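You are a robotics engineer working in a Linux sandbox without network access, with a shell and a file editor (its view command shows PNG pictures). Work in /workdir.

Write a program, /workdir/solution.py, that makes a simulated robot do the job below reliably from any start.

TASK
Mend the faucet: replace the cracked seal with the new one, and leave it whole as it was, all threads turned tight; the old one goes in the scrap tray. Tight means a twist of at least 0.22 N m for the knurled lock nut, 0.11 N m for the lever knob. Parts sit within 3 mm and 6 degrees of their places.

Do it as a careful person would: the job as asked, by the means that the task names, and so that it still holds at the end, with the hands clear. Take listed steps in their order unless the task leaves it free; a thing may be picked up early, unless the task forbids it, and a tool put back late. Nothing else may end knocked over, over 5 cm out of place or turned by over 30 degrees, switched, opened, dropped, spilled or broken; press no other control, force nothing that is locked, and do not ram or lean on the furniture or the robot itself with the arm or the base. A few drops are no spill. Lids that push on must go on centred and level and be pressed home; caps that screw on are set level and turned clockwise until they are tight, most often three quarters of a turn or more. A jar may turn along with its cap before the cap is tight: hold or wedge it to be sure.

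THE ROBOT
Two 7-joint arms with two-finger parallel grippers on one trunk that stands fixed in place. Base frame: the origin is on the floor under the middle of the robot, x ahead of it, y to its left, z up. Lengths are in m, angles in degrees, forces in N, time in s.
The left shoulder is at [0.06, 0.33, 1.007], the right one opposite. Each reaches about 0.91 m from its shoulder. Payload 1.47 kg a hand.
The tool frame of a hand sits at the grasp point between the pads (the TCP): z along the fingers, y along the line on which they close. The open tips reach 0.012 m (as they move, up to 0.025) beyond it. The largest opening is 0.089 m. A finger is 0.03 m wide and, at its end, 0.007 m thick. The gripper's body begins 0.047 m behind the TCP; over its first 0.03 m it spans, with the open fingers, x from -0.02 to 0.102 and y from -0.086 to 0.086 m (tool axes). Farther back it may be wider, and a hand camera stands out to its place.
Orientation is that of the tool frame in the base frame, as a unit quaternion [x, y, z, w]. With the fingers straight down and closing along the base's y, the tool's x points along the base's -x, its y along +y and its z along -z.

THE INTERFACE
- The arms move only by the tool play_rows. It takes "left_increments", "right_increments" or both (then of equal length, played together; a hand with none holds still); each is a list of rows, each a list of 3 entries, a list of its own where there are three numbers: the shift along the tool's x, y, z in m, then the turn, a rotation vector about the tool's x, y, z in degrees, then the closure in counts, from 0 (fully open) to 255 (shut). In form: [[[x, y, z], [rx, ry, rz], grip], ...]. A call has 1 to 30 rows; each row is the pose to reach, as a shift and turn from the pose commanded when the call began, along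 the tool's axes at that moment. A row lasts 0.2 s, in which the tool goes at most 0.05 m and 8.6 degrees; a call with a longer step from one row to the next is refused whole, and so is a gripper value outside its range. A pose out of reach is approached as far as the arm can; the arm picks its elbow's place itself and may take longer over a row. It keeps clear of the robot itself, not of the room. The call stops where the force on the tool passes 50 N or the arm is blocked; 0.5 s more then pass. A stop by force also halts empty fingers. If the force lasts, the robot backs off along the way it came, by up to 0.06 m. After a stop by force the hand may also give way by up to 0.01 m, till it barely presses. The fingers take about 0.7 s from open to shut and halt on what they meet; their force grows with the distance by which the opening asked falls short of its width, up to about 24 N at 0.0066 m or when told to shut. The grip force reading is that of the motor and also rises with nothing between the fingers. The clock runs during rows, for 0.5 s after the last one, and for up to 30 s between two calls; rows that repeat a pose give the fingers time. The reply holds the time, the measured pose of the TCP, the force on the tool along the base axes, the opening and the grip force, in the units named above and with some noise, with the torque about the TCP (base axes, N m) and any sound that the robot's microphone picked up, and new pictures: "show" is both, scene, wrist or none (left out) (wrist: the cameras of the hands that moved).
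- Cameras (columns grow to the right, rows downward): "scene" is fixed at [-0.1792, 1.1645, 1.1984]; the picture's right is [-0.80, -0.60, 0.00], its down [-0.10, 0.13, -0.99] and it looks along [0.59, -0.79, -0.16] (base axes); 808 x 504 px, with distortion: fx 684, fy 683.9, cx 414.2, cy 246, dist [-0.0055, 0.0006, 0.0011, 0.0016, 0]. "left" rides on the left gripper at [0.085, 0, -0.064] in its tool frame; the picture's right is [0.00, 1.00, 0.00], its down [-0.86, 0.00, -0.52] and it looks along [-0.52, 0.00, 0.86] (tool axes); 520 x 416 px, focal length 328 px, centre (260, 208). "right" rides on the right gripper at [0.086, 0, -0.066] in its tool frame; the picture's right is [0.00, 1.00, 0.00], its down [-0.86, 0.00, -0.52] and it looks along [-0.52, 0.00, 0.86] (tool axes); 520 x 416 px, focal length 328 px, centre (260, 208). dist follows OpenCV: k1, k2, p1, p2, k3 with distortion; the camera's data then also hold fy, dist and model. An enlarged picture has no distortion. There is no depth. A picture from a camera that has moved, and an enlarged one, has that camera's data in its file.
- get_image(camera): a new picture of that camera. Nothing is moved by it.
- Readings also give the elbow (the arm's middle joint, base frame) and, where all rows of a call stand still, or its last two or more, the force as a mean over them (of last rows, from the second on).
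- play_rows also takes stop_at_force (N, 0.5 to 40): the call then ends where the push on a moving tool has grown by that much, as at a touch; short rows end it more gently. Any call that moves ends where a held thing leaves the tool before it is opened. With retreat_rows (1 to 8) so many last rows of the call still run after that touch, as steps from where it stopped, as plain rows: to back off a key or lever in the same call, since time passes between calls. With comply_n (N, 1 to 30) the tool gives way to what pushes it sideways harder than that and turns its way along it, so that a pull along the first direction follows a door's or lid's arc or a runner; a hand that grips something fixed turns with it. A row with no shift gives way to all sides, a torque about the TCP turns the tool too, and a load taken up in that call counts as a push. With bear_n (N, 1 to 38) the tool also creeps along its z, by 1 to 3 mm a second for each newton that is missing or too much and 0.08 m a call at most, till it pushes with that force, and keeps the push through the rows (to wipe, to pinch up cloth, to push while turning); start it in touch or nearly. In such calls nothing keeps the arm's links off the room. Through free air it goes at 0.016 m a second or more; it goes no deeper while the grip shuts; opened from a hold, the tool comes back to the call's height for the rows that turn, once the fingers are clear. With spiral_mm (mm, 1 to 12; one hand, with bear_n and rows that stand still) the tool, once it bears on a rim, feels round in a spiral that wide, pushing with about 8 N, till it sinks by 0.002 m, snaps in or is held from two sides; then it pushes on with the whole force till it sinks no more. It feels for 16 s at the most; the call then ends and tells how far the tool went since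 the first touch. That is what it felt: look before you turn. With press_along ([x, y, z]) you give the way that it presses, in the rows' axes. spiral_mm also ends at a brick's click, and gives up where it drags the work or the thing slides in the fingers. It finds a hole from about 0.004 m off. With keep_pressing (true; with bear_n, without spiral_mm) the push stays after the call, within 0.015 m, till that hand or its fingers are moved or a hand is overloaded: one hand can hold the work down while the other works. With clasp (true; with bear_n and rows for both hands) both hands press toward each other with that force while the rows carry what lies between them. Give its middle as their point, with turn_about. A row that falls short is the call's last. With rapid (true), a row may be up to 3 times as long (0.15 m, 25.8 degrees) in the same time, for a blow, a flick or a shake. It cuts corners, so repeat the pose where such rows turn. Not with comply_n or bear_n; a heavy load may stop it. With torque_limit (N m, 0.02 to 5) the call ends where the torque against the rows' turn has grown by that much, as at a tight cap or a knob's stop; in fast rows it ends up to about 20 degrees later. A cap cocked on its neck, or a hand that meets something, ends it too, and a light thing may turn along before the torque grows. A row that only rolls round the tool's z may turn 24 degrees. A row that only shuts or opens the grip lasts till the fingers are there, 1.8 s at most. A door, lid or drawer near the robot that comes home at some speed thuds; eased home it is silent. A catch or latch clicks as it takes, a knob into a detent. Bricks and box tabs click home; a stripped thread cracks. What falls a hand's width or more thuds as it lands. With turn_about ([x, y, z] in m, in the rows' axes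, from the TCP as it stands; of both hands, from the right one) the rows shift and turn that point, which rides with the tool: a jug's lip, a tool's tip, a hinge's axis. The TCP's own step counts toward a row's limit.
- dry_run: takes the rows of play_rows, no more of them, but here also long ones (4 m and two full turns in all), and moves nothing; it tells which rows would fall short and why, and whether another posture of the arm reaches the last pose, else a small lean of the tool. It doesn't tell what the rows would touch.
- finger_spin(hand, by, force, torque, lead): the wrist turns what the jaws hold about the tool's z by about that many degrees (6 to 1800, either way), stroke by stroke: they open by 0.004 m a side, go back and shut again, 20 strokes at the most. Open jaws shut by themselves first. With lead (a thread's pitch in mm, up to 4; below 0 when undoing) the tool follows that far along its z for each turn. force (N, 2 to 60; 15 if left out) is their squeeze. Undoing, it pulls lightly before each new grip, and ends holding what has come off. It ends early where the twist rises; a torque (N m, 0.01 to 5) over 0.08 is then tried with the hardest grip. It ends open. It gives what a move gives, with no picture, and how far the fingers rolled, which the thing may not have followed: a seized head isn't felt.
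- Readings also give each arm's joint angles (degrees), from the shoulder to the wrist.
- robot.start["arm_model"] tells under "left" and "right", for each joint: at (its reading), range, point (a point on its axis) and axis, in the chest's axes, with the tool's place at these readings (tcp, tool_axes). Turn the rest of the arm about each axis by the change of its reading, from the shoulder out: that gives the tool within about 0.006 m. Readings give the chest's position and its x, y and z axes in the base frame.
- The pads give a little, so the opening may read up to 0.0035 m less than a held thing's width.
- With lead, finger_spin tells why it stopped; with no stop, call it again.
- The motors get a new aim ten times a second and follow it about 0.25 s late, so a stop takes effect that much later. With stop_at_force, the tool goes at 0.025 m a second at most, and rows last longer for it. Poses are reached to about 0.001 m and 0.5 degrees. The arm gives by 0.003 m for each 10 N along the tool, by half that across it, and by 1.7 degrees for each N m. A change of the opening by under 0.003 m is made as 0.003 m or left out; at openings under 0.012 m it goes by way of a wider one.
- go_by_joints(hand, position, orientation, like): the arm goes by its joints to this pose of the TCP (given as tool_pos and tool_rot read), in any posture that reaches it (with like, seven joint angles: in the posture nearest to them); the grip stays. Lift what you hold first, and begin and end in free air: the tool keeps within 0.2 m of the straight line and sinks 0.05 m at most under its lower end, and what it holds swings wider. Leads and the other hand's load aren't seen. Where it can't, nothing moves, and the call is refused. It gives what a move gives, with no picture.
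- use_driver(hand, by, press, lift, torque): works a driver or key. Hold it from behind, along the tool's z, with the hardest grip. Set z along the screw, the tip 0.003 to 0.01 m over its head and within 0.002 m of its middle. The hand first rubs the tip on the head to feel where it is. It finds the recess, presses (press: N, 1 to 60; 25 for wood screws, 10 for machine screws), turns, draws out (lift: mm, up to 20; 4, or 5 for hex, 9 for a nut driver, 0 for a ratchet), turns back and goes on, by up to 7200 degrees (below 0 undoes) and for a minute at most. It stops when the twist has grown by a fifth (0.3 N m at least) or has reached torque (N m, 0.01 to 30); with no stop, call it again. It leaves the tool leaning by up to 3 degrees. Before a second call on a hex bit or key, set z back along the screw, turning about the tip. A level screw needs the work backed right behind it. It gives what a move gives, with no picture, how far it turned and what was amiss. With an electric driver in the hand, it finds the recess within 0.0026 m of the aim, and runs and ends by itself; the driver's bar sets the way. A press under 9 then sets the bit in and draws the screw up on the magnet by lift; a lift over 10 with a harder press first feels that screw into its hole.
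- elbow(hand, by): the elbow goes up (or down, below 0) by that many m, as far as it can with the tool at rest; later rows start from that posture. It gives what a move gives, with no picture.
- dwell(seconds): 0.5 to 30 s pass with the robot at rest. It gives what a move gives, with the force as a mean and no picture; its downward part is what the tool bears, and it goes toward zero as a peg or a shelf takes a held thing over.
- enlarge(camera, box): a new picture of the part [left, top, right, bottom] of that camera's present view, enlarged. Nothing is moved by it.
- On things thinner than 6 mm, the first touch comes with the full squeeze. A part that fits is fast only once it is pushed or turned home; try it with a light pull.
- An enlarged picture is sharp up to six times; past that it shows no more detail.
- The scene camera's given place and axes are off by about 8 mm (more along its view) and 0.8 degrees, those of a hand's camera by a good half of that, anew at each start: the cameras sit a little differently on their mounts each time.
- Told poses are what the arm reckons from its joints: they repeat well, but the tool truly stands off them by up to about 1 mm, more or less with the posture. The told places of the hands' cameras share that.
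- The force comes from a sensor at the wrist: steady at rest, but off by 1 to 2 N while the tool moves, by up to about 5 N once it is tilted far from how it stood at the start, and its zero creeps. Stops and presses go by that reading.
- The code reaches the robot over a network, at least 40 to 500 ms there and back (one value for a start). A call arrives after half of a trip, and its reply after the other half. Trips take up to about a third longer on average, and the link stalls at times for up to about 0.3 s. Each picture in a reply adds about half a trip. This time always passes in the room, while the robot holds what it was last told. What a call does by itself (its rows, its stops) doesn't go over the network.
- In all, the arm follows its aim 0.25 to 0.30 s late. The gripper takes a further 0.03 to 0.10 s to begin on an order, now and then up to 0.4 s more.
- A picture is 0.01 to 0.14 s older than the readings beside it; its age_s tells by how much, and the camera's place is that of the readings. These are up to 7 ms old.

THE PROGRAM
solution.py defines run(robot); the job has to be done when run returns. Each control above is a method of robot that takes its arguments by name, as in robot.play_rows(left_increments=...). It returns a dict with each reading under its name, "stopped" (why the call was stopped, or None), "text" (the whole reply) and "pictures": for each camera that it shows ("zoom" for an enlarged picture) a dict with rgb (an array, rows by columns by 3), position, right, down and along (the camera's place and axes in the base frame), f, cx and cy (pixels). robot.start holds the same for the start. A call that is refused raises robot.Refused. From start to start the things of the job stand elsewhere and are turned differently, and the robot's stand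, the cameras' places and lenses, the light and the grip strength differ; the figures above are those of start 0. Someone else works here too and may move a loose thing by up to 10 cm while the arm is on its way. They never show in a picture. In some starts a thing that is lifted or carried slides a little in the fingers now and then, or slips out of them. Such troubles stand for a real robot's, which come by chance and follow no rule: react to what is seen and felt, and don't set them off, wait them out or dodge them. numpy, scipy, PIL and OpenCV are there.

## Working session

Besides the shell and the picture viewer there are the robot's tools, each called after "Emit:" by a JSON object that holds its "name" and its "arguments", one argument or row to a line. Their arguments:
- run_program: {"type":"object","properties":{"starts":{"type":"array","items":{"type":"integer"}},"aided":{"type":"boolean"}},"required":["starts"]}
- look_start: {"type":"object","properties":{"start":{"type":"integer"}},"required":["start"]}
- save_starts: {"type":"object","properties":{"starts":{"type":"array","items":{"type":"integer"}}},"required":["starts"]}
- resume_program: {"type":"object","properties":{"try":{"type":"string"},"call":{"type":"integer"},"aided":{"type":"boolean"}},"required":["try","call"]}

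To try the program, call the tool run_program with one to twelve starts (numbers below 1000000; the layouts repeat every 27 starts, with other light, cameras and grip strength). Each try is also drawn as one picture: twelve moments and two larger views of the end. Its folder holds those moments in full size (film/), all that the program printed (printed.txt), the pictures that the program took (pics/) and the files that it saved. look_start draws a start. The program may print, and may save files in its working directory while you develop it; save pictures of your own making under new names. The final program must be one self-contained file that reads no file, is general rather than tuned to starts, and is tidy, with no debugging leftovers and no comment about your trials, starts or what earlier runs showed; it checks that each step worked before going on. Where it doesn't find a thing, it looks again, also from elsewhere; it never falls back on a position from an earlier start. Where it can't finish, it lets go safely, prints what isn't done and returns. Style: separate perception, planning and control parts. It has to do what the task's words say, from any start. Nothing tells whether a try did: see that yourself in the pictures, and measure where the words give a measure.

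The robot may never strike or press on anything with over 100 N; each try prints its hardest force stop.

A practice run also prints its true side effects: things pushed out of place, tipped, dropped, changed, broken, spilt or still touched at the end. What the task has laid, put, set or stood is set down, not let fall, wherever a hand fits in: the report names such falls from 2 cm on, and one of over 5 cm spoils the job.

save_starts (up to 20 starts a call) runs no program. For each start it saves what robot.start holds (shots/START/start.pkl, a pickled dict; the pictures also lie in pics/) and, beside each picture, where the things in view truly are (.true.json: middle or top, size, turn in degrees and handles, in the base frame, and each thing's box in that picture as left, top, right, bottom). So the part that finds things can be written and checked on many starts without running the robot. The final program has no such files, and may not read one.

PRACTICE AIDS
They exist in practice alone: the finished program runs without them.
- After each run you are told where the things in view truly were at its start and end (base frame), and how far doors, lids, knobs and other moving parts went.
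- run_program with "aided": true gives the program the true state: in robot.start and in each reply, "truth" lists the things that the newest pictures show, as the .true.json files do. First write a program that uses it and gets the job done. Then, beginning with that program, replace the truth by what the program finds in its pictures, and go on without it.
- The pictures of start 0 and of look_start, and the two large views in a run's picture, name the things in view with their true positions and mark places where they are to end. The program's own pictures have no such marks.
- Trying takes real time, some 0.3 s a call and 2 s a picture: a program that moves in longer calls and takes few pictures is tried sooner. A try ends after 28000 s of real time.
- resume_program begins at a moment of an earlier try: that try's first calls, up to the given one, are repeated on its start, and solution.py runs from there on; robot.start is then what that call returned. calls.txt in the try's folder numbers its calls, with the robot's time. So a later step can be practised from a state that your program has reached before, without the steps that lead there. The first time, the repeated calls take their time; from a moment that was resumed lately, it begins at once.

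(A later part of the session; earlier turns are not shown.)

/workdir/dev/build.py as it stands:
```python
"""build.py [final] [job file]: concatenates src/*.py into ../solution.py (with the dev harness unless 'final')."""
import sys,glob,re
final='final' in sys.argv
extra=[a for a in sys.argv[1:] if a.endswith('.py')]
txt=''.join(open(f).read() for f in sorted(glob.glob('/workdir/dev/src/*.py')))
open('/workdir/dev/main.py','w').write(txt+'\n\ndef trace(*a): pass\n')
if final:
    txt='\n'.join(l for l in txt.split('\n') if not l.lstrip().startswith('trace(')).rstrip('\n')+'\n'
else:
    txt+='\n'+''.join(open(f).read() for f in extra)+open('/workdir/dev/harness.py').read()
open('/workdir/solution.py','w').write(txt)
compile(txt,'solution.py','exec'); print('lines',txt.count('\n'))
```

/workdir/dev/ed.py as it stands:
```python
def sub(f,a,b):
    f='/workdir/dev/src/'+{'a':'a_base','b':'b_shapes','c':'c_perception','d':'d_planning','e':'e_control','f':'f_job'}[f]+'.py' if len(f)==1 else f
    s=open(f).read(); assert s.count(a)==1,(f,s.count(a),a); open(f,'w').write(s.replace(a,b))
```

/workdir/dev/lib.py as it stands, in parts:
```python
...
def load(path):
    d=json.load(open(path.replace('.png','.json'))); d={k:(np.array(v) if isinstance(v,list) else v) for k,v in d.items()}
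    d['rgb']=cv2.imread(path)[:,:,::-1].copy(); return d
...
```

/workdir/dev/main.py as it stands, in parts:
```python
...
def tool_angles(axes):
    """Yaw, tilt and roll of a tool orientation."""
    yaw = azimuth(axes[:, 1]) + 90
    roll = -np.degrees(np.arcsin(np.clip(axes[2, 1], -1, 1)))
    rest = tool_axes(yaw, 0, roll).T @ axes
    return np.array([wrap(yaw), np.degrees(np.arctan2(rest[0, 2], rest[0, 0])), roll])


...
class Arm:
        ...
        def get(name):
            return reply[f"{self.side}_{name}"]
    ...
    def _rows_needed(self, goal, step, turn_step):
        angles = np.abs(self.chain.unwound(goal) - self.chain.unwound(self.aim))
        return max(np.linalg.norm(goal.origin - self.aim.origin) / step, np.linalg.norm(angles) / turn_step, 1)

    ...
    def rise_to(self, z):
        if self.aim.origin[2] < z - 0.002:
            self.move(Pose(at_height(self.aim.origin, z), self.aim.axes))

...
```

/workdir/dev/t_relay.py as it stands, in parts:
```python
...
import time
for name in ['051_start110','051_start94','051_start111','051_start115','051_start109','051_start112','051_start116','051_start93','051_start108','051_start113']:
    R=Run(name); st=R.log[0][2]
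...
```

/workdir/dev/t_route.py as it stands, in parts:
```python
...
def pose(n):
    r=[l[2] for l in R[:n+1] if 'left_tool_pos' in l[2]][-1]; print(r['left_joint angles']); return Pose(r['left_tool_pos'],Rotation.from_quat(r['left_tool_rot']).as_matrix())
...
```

```bash
cd /workdir/runs
echo 138; sed -n '/take off the faucet lever/,$p' 052_start138/trace.txt | head -24 | cut -c1-220; echo 143; sed -n '/relay new seal/,$p' 052_start143/trace.txt | tail -42 | cut -c1-200; tail -8 052_start143/calls.txt
```

```text
138
[138 312s] ===== take off the faucet lever
[145 326s] at [0.644  0.0922 0.9946] [-45.    0.3   0.2] [ 27.3  32.8  -7.8  67.6   4.2  79.5 -25. ]
[147 331s] grip faucet lever 0.0384 28.1 [0.4 0.2 0.1]
      STOP[150] stopped in row 5 (left hand): the held thing left the tool; the commanded pose is now the measured one
      SOUND ['heard: thud']
      SOUND ['heard: thud']
[152 343s] at [0.4593 0.0681 0.842 ] [-78.3  -0.   -0.2] [ 34.4  11.5  -1.2 125.    0.4  43.6 -45.3]
      TRUE faucet lever [ 0.145 -0.507  0.01 ] yaw 159.0 tilt 179
[153 343s] park faucet lever <[0.4598 0.0681 0.74  ] yaw -78.2 lean 0.0> 0.1018
[154 346s] dropped faucet lever <[0.5687 0.0827 0.9686] yaw -58.3 lean 0.4>
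[159 360s] at [0.5466 0.0549 0.9731] [49.1 30.9  0.1] [ 43.5  16.2  -2.9  99.7 -32.8  67.8 103.4]
[160 360s] lying faucet lever <[0.7194 0.1057 0.74  ] yaw 121.2 lean 0.0> 0.2096 [-0.3782 -0.1213 -0.2207]
[161 360s] forms faucet lever <[0.7194 0.1057 0.74  ] yaw 121.2 lean 0.0> [0.18, 0.22] <[0.7149 0.1062 0.74  ] yaw 177.7 lean 0.0>
[161 360s] lying faucet lever <[0.4185 0.2365 0.74  ] yaw -25.7 lean 0.0> 0.2326 [-0.3678 -0.1163 -0.2308]
[162 360s] forms faucet lever <[0.4185 0.2365 0.74  ] yaw -25.7 lean 0.0> [0.27, 0.27] <[0.4167 0.2331 0.74  ] yaw -33.2 lean 0.0>
[167 377s] at [0.4366 0.2651 0.8736] [59.9  0.  -0. ] [ 27.2  -9.2 -17.3 143.1  -3.9  45.8  72.7]
[168 377s] forms faucet lever <[0.4167 0.2331 0.74  ] yaw -33.2 lean 0.0> [0.04, 0.04] <[0.4086 0.2359 0.74  ] yaw -41.2 lean 0.0>
[173 390s] at [0.5461 0.0553 0.9725] [48.7 30.9  0. ] [ 40.9  15.9   0.1 100.1 -33.8  67.7 103.7]
[173 390s] lying faucet lever <[0.6917 0.0976 0.795 ] yaw 153.2 lean 0.0> 0.2934 [-0.4818 -0.1751 -0.2406]
[174 390s] forms faucet lever <[0.6917 0.0976 0.795 ] yaw 153.2 lean 0.0> [0.23, 0.23] <[0.6934 0.0989 0.795 ] yaw 156.2 lean 0.0>
[176 398s] at [0.4551 0.1322 0.9737] [82.9 31.2 -0. ] [ 41.8   6.7  -1.8 109.5 -25.8  82.8 130.6]
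[177 398s] lying faucet lever <[0.4938 0.167  0.74  ] yaw -31.9 lean 0.0> 0.3297 [-0.177  -0.0761 -0.3652]
[178 398s] forms faucet lever <[0.4938 0.167  0.74  ] yaw -31.9 lean 0.0> [0.33, 0.39] <[0.4937 0.1672 0.74  ] yaw 147.7 lean 0.0>
[182 414s] at [0.5659 0.1139 0.9578] [-35.5   0.   -0.1] [ 32.2  16.  -10.3  98.5   3.2  65.8 -14.5]
143
[443 848s] #### relay new seal
[448 858s] at [0.4199 0.5795 1.1269] [34.8 -0.3 -0. ] [-21.6  -6.7 -12.1  97.8  -1.4  88.9   1.3]
[456 874s] at [ 0.7091 -0.0476  0.8243] [23.9  0.2 -0.4] [ 12.3  63.4  27.   46.6 -25.4  74.1   8.6]
[457 874s] lying new seal <[ 0.7119 -0.0498  0.7409] yaw 0.0 lean 0.0> 0.3945 [-0.3978 -0.1078 -1.6072]
[460 881s] table touch -0.9899 True
[462 884s] grip new seal 0.0372 3.1 [ 0.1 -0.1  1.7]
      TRUE new seal [ 0.71  -0.05   0.744] yaw -89.0 tilt 0
[463 884s] held new seal [-0.0023  0.0007  0.0242] change [-2.0701 -0.6983  1.9092] [-0.  1.  0.] 0.1458 world <[ 0.7103 -0.0513  0.7418] yaw 23.3 lean 1.0>
[468 894s] at [0.4862 0.088  0.8412] [44.8 -0.5  0.3] [ 15.1  38.   36.8  92.9 -25.3  58.2  15.1]
      TRUE new seal [0.485 0.087 0.82 ] yaw -68.0 tilt 0
[469 894s] park new seal <[0.4862 0.0881 0.7409] yaw 44.4 lean 0.0> 0.068
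[471 899s] down [-0.2447 -0.1696 -1.6901]
      TRUE new seal [0.485 0.087 0.744] yaw -68.0 tilt 0
[475 904s] lying new seal <[0.4856 0.0849 0.7409] yaw 44.3 lean 0.0> 0.414 [-0.4243 -0.1275 -1.1751]
[482 920s] at [ 0.4196 -0.5804  1.1268] [-35.2   0.1   0. ] [-30.9  -6.8  -3.7  98.1  -0.4  88.6   0.7]
[488 933s] at [0.4855 0.0848 0.8238] [-14.6   0.4  -0.2] [ 10.2  16.4  20.3 123.1  -8.4  41.4  21.3]
[489 933s] lying new seal <[0.4853 0.0872 0.7409] yaw 44.3 lean 0.0> 0.6645 [-0.3903 -0.1077 -1.2049]
[492 939s] table touch -0.4409 True
[494 942s] grip new seal 0.0391 2.4 [ 0.  -0.5  1. ]
      TRUE new seal [0.485 0.087 0.745] yaw -68.0 tilt 0
[495 942s] held new seal [ 0.0011 -0.0004  0.0236] change [1.5068 0.3701 1.8164] [-0.  -0.5 -0. ] 0.5399 world <[0.4868 0.087  0.7422] yaw -14.8 lean 0.5>
      TRUE new seal [0.484 0.086 0.794] yaw -68.0 tilt 0
[497 944s] held new seal [ 0.0006 -0.0004  0.0239] change [1.0196 0.3704 1.4766] [-0.  0. -0.] 0.6867 world <[0.4861 0.0869 0.7916] yaw -14.8 lean 0.1>
[502 954s] at [0.6706 0.1595 0.9847] [39.6 -0.  -0.1] [ 9.6 34.2  9.2 67.  -5.2 79.1 57.9]
      TRUE new seal [0.67  0.159 0.963] yaw -14.0 tilt 0
[503 954s] held new seal [ 0.0008 -0.0004  0.0237] change [1.1965 0.352  1.6302] [-0.  -0.1 -0. ] 0.6594 world <[0.671  0.1602 0.961 ] yaw 39.6 lean 0.5>
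[504 959s] new seal at thread [0.6702 0.1605 0.9152] 0.0516 
[505 962s] side [0.6734 0.1633 0.9149] stopped in row 7 (le
[506 964s] shoulder [0.6736 0.1628 0.9088] stopped in row 9 (le
[509 971s] grip new seal 0.0376 25 [-1.7  0.1  0.8]
[514 983s] pressed -0.7262 [-3.5 -1.  16.3] 
      STOP[522] stopped in row 2 (left hand): the force on the tool passed its limit at 52 N (the readings are from after the stop); the commanded pose is now the mea
520 991.9 s play_rows
521 993.3 s play_rows
522 994.3 s play_rows
523 995.6 s play_rows
524 1002.4 s play_rows
525 1005.4 s play_rows
526 1006.7 s play_rows
527 1008.4 s play_rows
```

```bash
cd /workdir/dev; cat > t_calls.py <<'E'
import pickle,sys,glob,numpy as np
from main import *
S=pickle.load(open(glob.glob(f'/workdir/runs/{sys.argv[1]}')[0]+'/log.pkl','rb'))
side=sys.argv[4] if len(sys.argv)>4 else 'left'
for n in range(int(sys.argv[2]),int(sys.argv[3])):
    if n>=len(S['log']): break
    l=S['log'][n]; r=l[2]
    if side+'_tool_pos' not in r: print(n,l[0]); continue
    rows=l[1].get(side+'_increments')
    print(n,l[0][:9],rows and len(rows),l[1].get('stop_at_force',''),r['t'],r[side+'_tool_pos'],tool_angles(Rotation.from_quat(r[side+'_tool_rot']).as_matrix()).round().tolist(),'F',r[side+'_force'],'w',r[side+'_gripper_width'],r[side+'_finger_force'],np.round(r[side+'_joint angles']).astype(int).tolist(),(r['stopped'] or '')[15:60])
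E
python3 t_calls.py 052_start143 503 528; python3 t_calls.py 052_start138 146 156
```

```text
503 enlarge
504 play_rows 18 3 959.4 [0.6702, 0.1605, 0.9152] [40.0, -0.0, 0.0] F [-0.3, -0.3, 0.1] w 0.0516 24.6 [9, 35, 9, 77, -5, 68, 58] 
505 play_rows 7 2.5 961.5 [0.6734, 0.1633, 0.9149] [40.0, -0.0, 0.0] F [-0.8, -0.8, 0.3] w 0.0516 25.1 [9, 36, 9, 76, -5, 69, 58] 7 (left hand): the force on the tool changed 
506 play_rows 13 2 963.9 [0.6736, 0.1628, 0.9088] [40.0, -0.0, 0.0] F [-0.5, -0.4, 0.8] w 0.0516 25.3 [9, 36, 9, 76, -5, 68, 58] 9 (left hand): the force on the tool changed 
507 play_rows 2  965.3 [0.6736, 0.1628, 0.9088] [40.0, -0.0, 0.0] F [-0.3, -0.3, 0.3] w 0.0624 0.0 [9, 36, 9, 76, -5, 68, 58] 
508 play_rows 17 8 969.4 [0.6669, 0.1577, 0.9031] [39.0, 48.0, -0.0] F [-0.6, -0.3, -0.1] w 0.0624 0.1 [36, 26, -11, 104, -60, 45, 109] 
509 play_rows 2  971.0 [0.6671, 0.1577, 0.903] [39.0, 48.0, -0.0] F [-1.7, 0.1, 0.8] w 0.0376 25.0 [36, 26, -11, 105, -60, 45, 109] 
510 play_rows 2  972.3 [0.6672, 0.1576, 0.903] [39.0, 48.0, 0.0] F [-0.4, -0.3, 0.0] w 0.0624 0.2 [36, 26, -11, 104, -60, 45, 109] 
511 play_rows 5  974.0 [0.6617, 0.1532, 0.9242] [39.0, 65.0, 0.0] F [-0.5, -0.6, 0.0] w 0.0624 0.0 [46, 27, -16, 107, -77, 55, 126] 
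512 play_rows 2  975.4 [0.6618, 0.153, 0.9244] [39.0, 65.0, 0.0] F [-0.4, -0.3, 0.0] w 0.0437 0.1 [46, 27, -16, 107, -77, 55, 126] 
513 play_rows 30 10 982.1 [0.6624, 0.1521, 0.8405] [39.0, 65.0, 0.0] F [-2.4, -0.9, 8.7] w 0.0439 1.8 [45, 37, -16, 105, -81, 53, 136] 
514 play_rows 2 10 983.3 [0.6627, 0.1518, 0.8402] [40.0, 66.0, 0.0] F [-3.5, -1.0, 16.3] w 0.0449 3.6 [45, 38, -16, 105, -81, 53, 136] 
515 play_rows 3  984.6 [0.6628, 0.1519, 0.8404] [39.0, 65.0, 0.0] F [-0.7, -1.1, 8.8] w 0.0449 4.0 [45, 38, -15, 105, -81, 53, 136] 
516 play_rows 3  986.0 [0.6629, 0.152, 0.8404] [39.0, 65.0, -0.0] F [-0.8, -2.4, 15.0] w 0.0449 3.5 [45, 38, -15, 105, -80, 53, 136] 
517 play_rows 3  987.3 [0.6629, 0.152, 0.8403] [40.0, 65.0, -0.0] F [-1.4, -2.5, 23.7] w 0.0449 3.9 [45, 38, -15, 105, -80, 53, 136] 
518 play_rows 3  988.7 [0.6628, 0.1522, 0.8401] [40.0, 66.0, -0.0] F [-1.2, -3.1, 30.5] w 0.0456 5.0 [45, 38, -16, 105, -81, 53, 136] 
519 play_rows 3  990.0 [0.663, 0.1524, 0.8397] [39.0, 65.0, 0.0] F [-0.8, -3.1, 37.0] w 0.0464 6.7 [45, 38, -15, 105, -80, 53, 135] 
520 play_rows 3  991.9 [0.6628, 0.1526, 0.8399] [40.0, 65.0, -0.0] F [0.4, -3.1, 42.9] w 0.0464 8.8 [45, 38, -15, 105, -81, 53, 136] 
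521 play_rows 3  993.3 [0.6625, 0.1528, 0.8394] [39.0, 66.0, 0.0] F [-0.4, -2.9, 49.6] w 0.0464 9.3 [45, 38, -16, 105, -81, 53, 136] 
522 play_rows 3  994.3 [0.6633, 0.1526, 0.8408] [39.0, 66.0, 0.0] F [0.0, -0.3, 1.0] w 0.0444 0.0 [46, 38, -16, 105, -81, 53, 136] 2 (left hand): the force on the tool passed i
523 play_rows 2  995.6 [0.6627, 0.1541, 0.8381] [39.0, 66.0, 0.0] F [-0.4, -0.4, 0.0] w 0.0604 0.1 [45, 38, -16, 105, -81, 53, 136] 
524 play_rows 30 10 1002.4 [0.6631, 0.1541, 0.9853] [39.0, 66.0, 0.0] F [-0.4, -0.4, -0.1] w 0.0604 0.1 [46, 22, -15, 106, -75, 58, 119] 
525 play_rows 11 10 1005.4 [0.6629, 0.1544, 1.0391] [39.0, 66.0, 0.0] F [-0.4, -0.4, 0.1] w 0.0604 0.0 [46, 17, -14, 104, -73, 60, 112] 
526 play_rows None  1006.7 [0.6629, 0.1545, 1.0386] [39.0, 66.0, 0.0] F [-0.4, -0.5, 0.1] w 0.0604 0.0 [46, 17, -14, 104, -73, 60, 112] 
527 play_rows None 10 1008.4 [0.663, 0.1545, 1.0387] [39.0, 66.0, 0.0] F [-0.4, -0.5, 0.0] w 0.0604 0.1 [46, 17, -14, 104, -73, 60, 112] 
146 play_rows 12 8 329.1 [0.6437, 0.0917, 0.9392] [-45.0, 0.0, -0.0] F [0.1, 0.3, 0.1] w 0.0631 0.0 [27, 34, -7, 75, 4, 72, -25] 
147 play_rows 2  330.9 [0.6434, 0.0917, 0.939] [-45.0, -0.0, -0.0] F [0.4, 0.2, 0.1] w 0.0384 28.1 [27, 34, -7, 75, 4, 71, -25] 
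148 play_rows 9 10 333.8 [0.6442, 0.0922, 0.9814] [-45.0, -0.0, -0.0] F [0.4, 0.2, -1.2] w 0.0384 27.6 [27, 33, -7, 69, 4, 78, -25] 
149 play_rows 3  335.9 [0.644, 0.0923, 0.9957] [-45.0, -0.0, -0.0] F [0.5, 0.3, -1.1] w 0.0384 27.8 [27, 33, -7, 66, 4, 81, -25] 
150 play_rows 11  338.0 [0.5681, 0.0823, 0.9956] [-59.0, -0.0, 0.0] F [0.3, 0.5, -0.5] w 0.0 22.4 [32, 18, -7, 90, 2, 73, -34] 5 (left hand): the held thing left the tool; 
151 play_rows 7  340.4 [0.4594, 0.0679, 0.9963] [-78.0, -0.0, -0.0] F [0.4, -0.7, 0.5] w 0.0 22.3 [35, 1, -2, 111, 0, 68, -45] 
152 play_rows 9  343.2 [0.4593, 0.0681, 0.842] [-78.0, -0.0, -0.0] F [0.5, 0.2, -0.1] w 0.0 22.9 [34, 12, -1, 125, 0, 44, -45] 
153 get_image
154 play_rows 2  346.1 [0.4592, 0.068, 0.842] [-78.0, -0.0, -0.0] F [0.5, 0.2, 0.0] w 0.0513 0.0 [34, 12, -1, 125, 0, 44, -45] 
155 play_rows 2  347.9 [0.4592, 0.0681, 0.842] [-78.0, -0.0, -0.0] F [0.3, 0.1, -0.1] w 0.0889 0.0 [34, 12, -1, 125, 0, 44, -45] 
```

View /workdir/runs/052_start143/film.png

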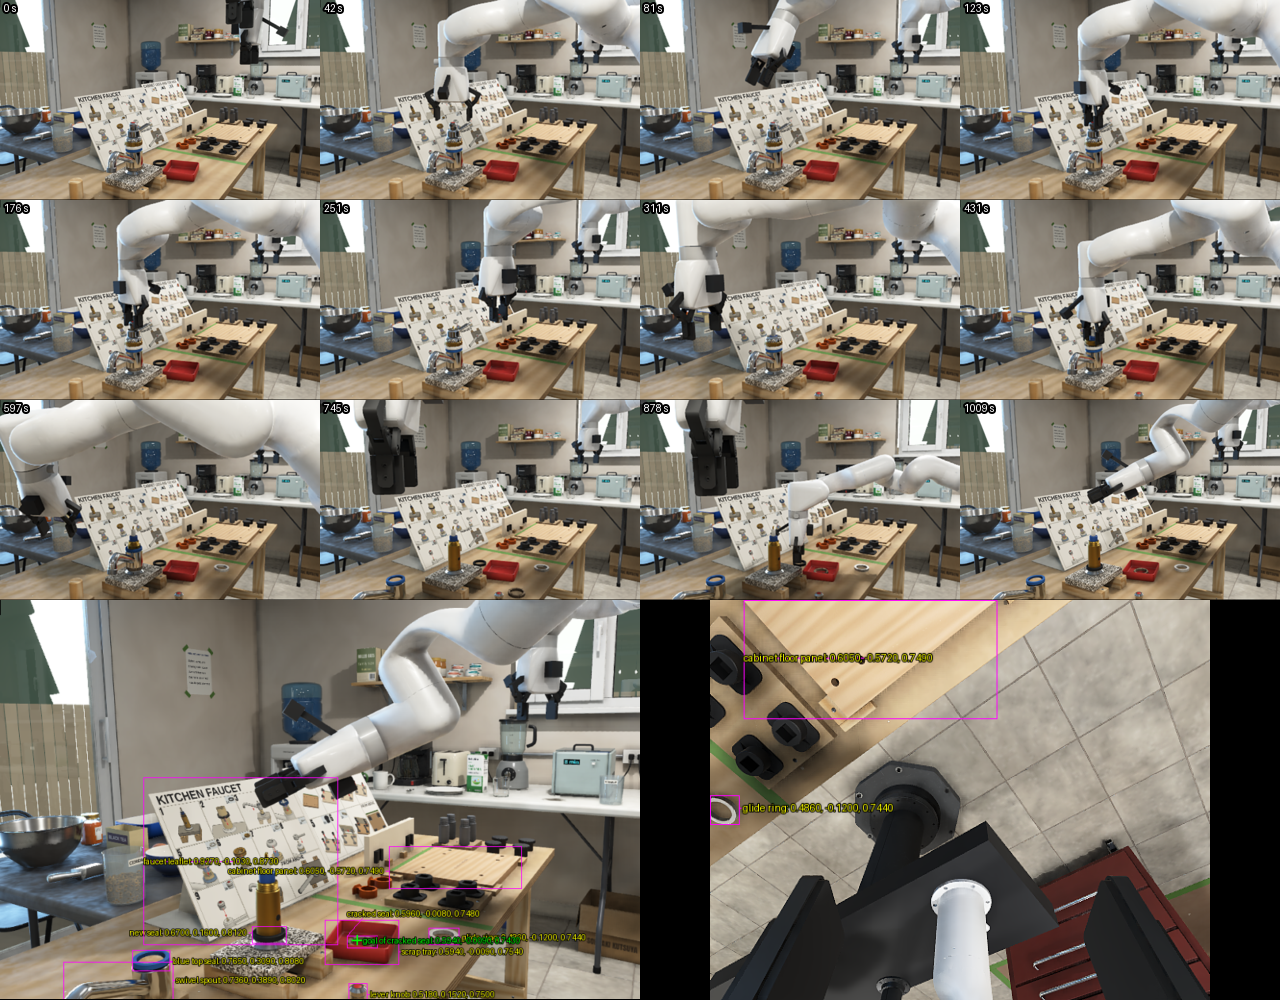

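```bash
cd /workdir/dev; cat > t_free.py <<'E'
import pickle,glob,numpy as np
from collections import Counter
F=[];big=[]
for d in sorted(glob.glob('/workdir/runs/05[012]_start*')):
    log=pickle.load(open(d+'/log.pkl','rb'))['log']
    for n,l in enumerate(log):
        for side in('left','right'):
            rows=l[1].get(side+'_increments')
            if rows and 'stop_at_force' not in l[1] and np.linalg.norm(rows[-1][0])>1e-4 and len(rows)>2:
                f=np.linalg.norm(l[2][side+'_force']); F.append(f)
                if f>5: big.append((d[-12:],n,len(rows),np.round(rows[-1][0],4).tolist(),np.round(rows[-1][1]).tolist(),l[2][side+'_force']))
print(len(F),np.percentile(F,[50,90,99,99.9]))
b=[x for x in big if abs(x[4][2])<100]; print(len(big),len(b))
for x in b[:40]: print(x)
E
python3 t_free.py
```

```text
11230 [0.71414284 2.41039416 4.64365576 6.68800284]
65 7
('052_start143', 515, 3, [0.0054, 0.0, -0.0025], [-0.0, 0.0, 0.0], [-0.7, -1.1, 8.8])
('052_start143', 516, 3, [-0.0051, -0.0018, 0.002], [-0.0, -0.0, -0.0], [-0.8, -2.4, 15.0])
('052_start143', 517, 3, [-0.0052, -0.0018, 0.0019], [0.0, -0.0, 0.0], [-1.4, -2.5, 23.7])
('052_start143', 518, 3, [-0.0051, -0.0018, 0.0018], [-0.0, -0.0, 0.0], [-1.2, -3.1, 30.5])
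('052_start143', 519, 3, [-0.0049, -0.0016, 0.0017], [0.0, -1.0, 0.0], [-0.8, -3.1, 37.0])
('052_start143', 520, 3, [-0.0047, -0.0015, 0.0013], [-0.0, -0.0, -0.0], [0.4, -3.1, 42.9])
('052_start143', 521, 3, [-0.0048, -0.0013, 0.0014], [0.0, -0.0, 0.0], [-0.4, -2.9, 49.6])
```

```bash
cd /workdir/dev; cat > e3.py <<'E'
from ed import sub
sub('e','''            if free:
''','''            if free and np.linalg.norm(self.force) < 6:
''')
sub('e','''`free`: the hand touches nothing."""''','''`free`: no touch is expected."""''')
sub('e','''        count = int(np.ceil(self._rows_needed(goal, step, 3)))
''','''        count = min(int(np.ceil(self._rows_needed(goal, step, 3))), self.MAX_ROWS)
''')
sub('f','''        arm.rise_to(arm.aim.origin[2] + 0.006)
''','''        arm.rise_to(arm.pose.origin[2] + 0.006)
''')
sub('d','''(own > 0.42) & (own < 0.66)
                      & (other > 0.42) & (other < 0.72)]''','''(own > 0.42) & (own < 0.76)
                      & (other > 0.42) & (other < 0.66)]''')
E
python3 e3.py; python3 build.py; sed -i "s/for name in \[/for name in ['052_start137','052_start121',/" t_relay.py; python3 t_relay.py; grep -n "press_seal_home" -A12 src/f_job.py | head -16; grep -h pressed ../runs/05[012]*/trace.txt | awk '{print $4, $0}' | sort -n | cut -d' ' -f4- | sed 's/  */ /g' | awk 'NR<4||NR>26'
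```

```text
lines 2346
052_start137 [ 0.651 -0.086] True [22.  0. -0.] True [25. 25. -0.] True [16.] 0.7
052_start121 [ 0.635 -0.047] True [26.  0. -0.] True [39. 33. -0.] True [11.] 0.6
051_start110 [ 0.651 -0.085] True [22.  0. -0.] True [25. 25. -0.] True [17.] 0.7
051_start94 [ 0.652 -0.047] True [26.  0. -0.] True [ 9. 33. -0.] True [12.] 0.6
051_start111 [ 0.588 -0.092] True [24.  0. -0.] True [28. 15. -0.] True [26.] 0.9
051_start115 [ 0.662 -0.092] True [22.  0. -0.] True [15.  5. -0.] True [16.] 0.8
051_start109 [ 0.502 -0.087] True [29.  0. -0.] True [25.  5. -0.] True [20.] 0.7
051_start112 [ 0.662 -0.086] True [22.  0. -0.] True [40.  5. -0.] True [18.] 0.6
051_start116 [ 0.646 -0.136] True [18.  0. -0.] True [36.  5. -0.] True [20.] 0.8
051_start93 [ 0.47  -0.186] True [19.  0. -0.] True [31.  5. -0.] True [14.] 0.8
051_start108 [ 0.486 -0.036] True [35.  0. -0.] True [38. 15. -0.] True [22.] 0.8
051_start113 [ 0.502 -0.17 ] True [35.  0. -0.] True [20.  5. -0.] True [18.] 0.9
867:    def press_seal_home(self, foot, yaw):
868-        """Presses on the seal from above with half open jaws. Returns how far over its seat it is felt."""
869-        arm = self.arm
870-        on_top = grip_pose(NEW_SEAL, foot + UP * NEW_SEAL.seat, yaw, STEEP, lift=NEW_SEAL.shape.height)
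871-        arm.move(Pose(at_height(on_top.origin, arm.aim.origin[2]), on_top.axes))
872-        arm.jaws(0.044)
873-        arm.feel(on_top.shifted(-UP * 0.012), 10, 0.003)
874-        height = arm.pose.origin[2] - on_top.origin[2]
875-        trace('pressed', height * 1000, arm.force, arm.stop_reason[:20])
876-        arm.rise_to(arm.pose.origin[2] + 0.006)
877-        arm.jaws(0.062)
878-        return height
879-
--
889:            height = self.press_seal_home(foot, yaw)
890-            if abs(height) < 0.004:
pressed -9.224 [-1.5 1. 5.1] 
pressed -8.826 [-1.9 -0.5 4.3] 
pressed -0.8226 [ 1.6 -0.8 1.4] stopped in row 30 (l
pressed 0.6804 [ 0. -0.6 1.2] stopped in row 6 (le
pressed 0.7777 [0.2 1. 1.2] stopped in row 30 (l
pressed 0.8741 [-0.2 -0.7 0.5] stopped in row 6 (le
pressed 0.8752 [1.2 1.1 3.2] stopped in row 6 (le
pressed 65.08 [0.2 0. 1.5] stopped in row 10 (l
```

```bash
cd /workdir/runs; for f in $(grep -l "pressed -[89]" 05[012]*/trace.txt); do echo $f; grep -B7 -A5 "pressed -[89]" $f | cut -c1-150; done
```

```text
050_start85/trace.txt
      SOUND ['heard: thud']
[437 880s] at [0.6686 0.2107 0.984 ] [44.1 -0.2 -0.4] [11.5 30.  -0.7 73.4  0.6 76.3 54.8]
[438 881s] dropped new seal <[0.6674 0.1863 0.9872] yaw 26.0 lean 0.2>
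[440 885s] at [0.6617 0.2027 0.9934] [43.8 29.9  0.1] [ 26.2  17.7  -7.   96.7 -30.2  55.6  78.6]
      TRUE new seal [0.836 0.278 0.744] yaw 81.0 tilt 0
[443 889s] post [ 0.1378 -0.3711  0.    ] 0.5551
[445 893s] grip new seal 0.038 28 [-0.9  0.1 -0.2]
[450 906s] pressed -8.826 [-1.9 -0.5  4.3] 
[458 920s] at [0.636  0.1663 0.9751] [31.9 30.9  0.2] [ 27.   13.   -4.3 106.9 -34.   46.7  75.5]
[459 920s] lying new seal <[0.8333 0.2773 0.7396] yaw 0.0 lean 0.0> 0.681 [-0.3997 -0.1201 -1.1973]
[460 920s] forms new seal <[0.8333 0.2773 0.7396] yaw 0.0 lean 0.0> [0.75] <[0.8344 0.2781 0.7396] yaw 0.0 lean 0.0>
[466 935s] at [0.756  0.3668 0.8749] [-48.7  59.9   0.1] [ -45.6   47.7   41.9   93.6   51.8   32.6 -111.4]
[467 935s] forms new seal <[0.8344 0.2781 0.7396] yaw 0.0 lean 0.0> [0.74] <[0.8346 0.2769 0.7396] yaw 0.0 lean 0.0>
050_start86/trace.txt
      SOUND ['heard: thud']
[399 832s] at [0.6694 0.1099 0.9836] [35.4 -0.1 -0.3] [ 31.5  39.1 -20.2  60.9  13.   81.8  49.1]
[400 833s] dropped new seal <[0.6695 0.1098 0.9584] yaw 35.4 lean 0.1>
[402 837s] at [0.6617 0.104  0.9954] [35.2 29.9 -0.1] [ 53.6  25.6 -31.4  89.9 -16.2  54.   69.7]
      TRUE new seal [0.514 0.172 0.744] yaw -37.0 tilt 180
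[406 843s] post [-0.1457 -0.1089  0.    ] 0.5361
[408 848s] grip new seal 0.0372 22.4 [-1.8  3.1  1.1]
[413 861s] pressed -9.224 [-1.5  1.   5.1] 
[421 878s] at [0.6532 0.1427 0.9657] [-64.9  31.    0.1] [ 12.5  17.5  -1.9 102.3  35.8  46.6 -76. ]
[422 878s] lying new seal <[0.5157 0.1706 0.7405] yaw 0.0 lean 0.0> 0.573 [-0.3557 -0.1233 -1.2169]
[423 878s] forms new seal <[0.5157 0.1706 0.7405] yaw 0.0 lean 0.0> [0.56] <[0.5141 0.171  0.7405] yaw 0.0 lean 0.0>
[428 889s] at [0.5181 0.1587 0.8327] [-63.9  -0.2  -0.1] [ 26.7  14.5  -6.3 122.6   2.2  43.2 -44.9]
[429 889s] forms new seal <[0.5141 0.171  0.7405] yaw 0.0 lean 0.0> [0.74] <[0.5139 0.1713 0.7405] yaw 0.0 lean 0.0>
```

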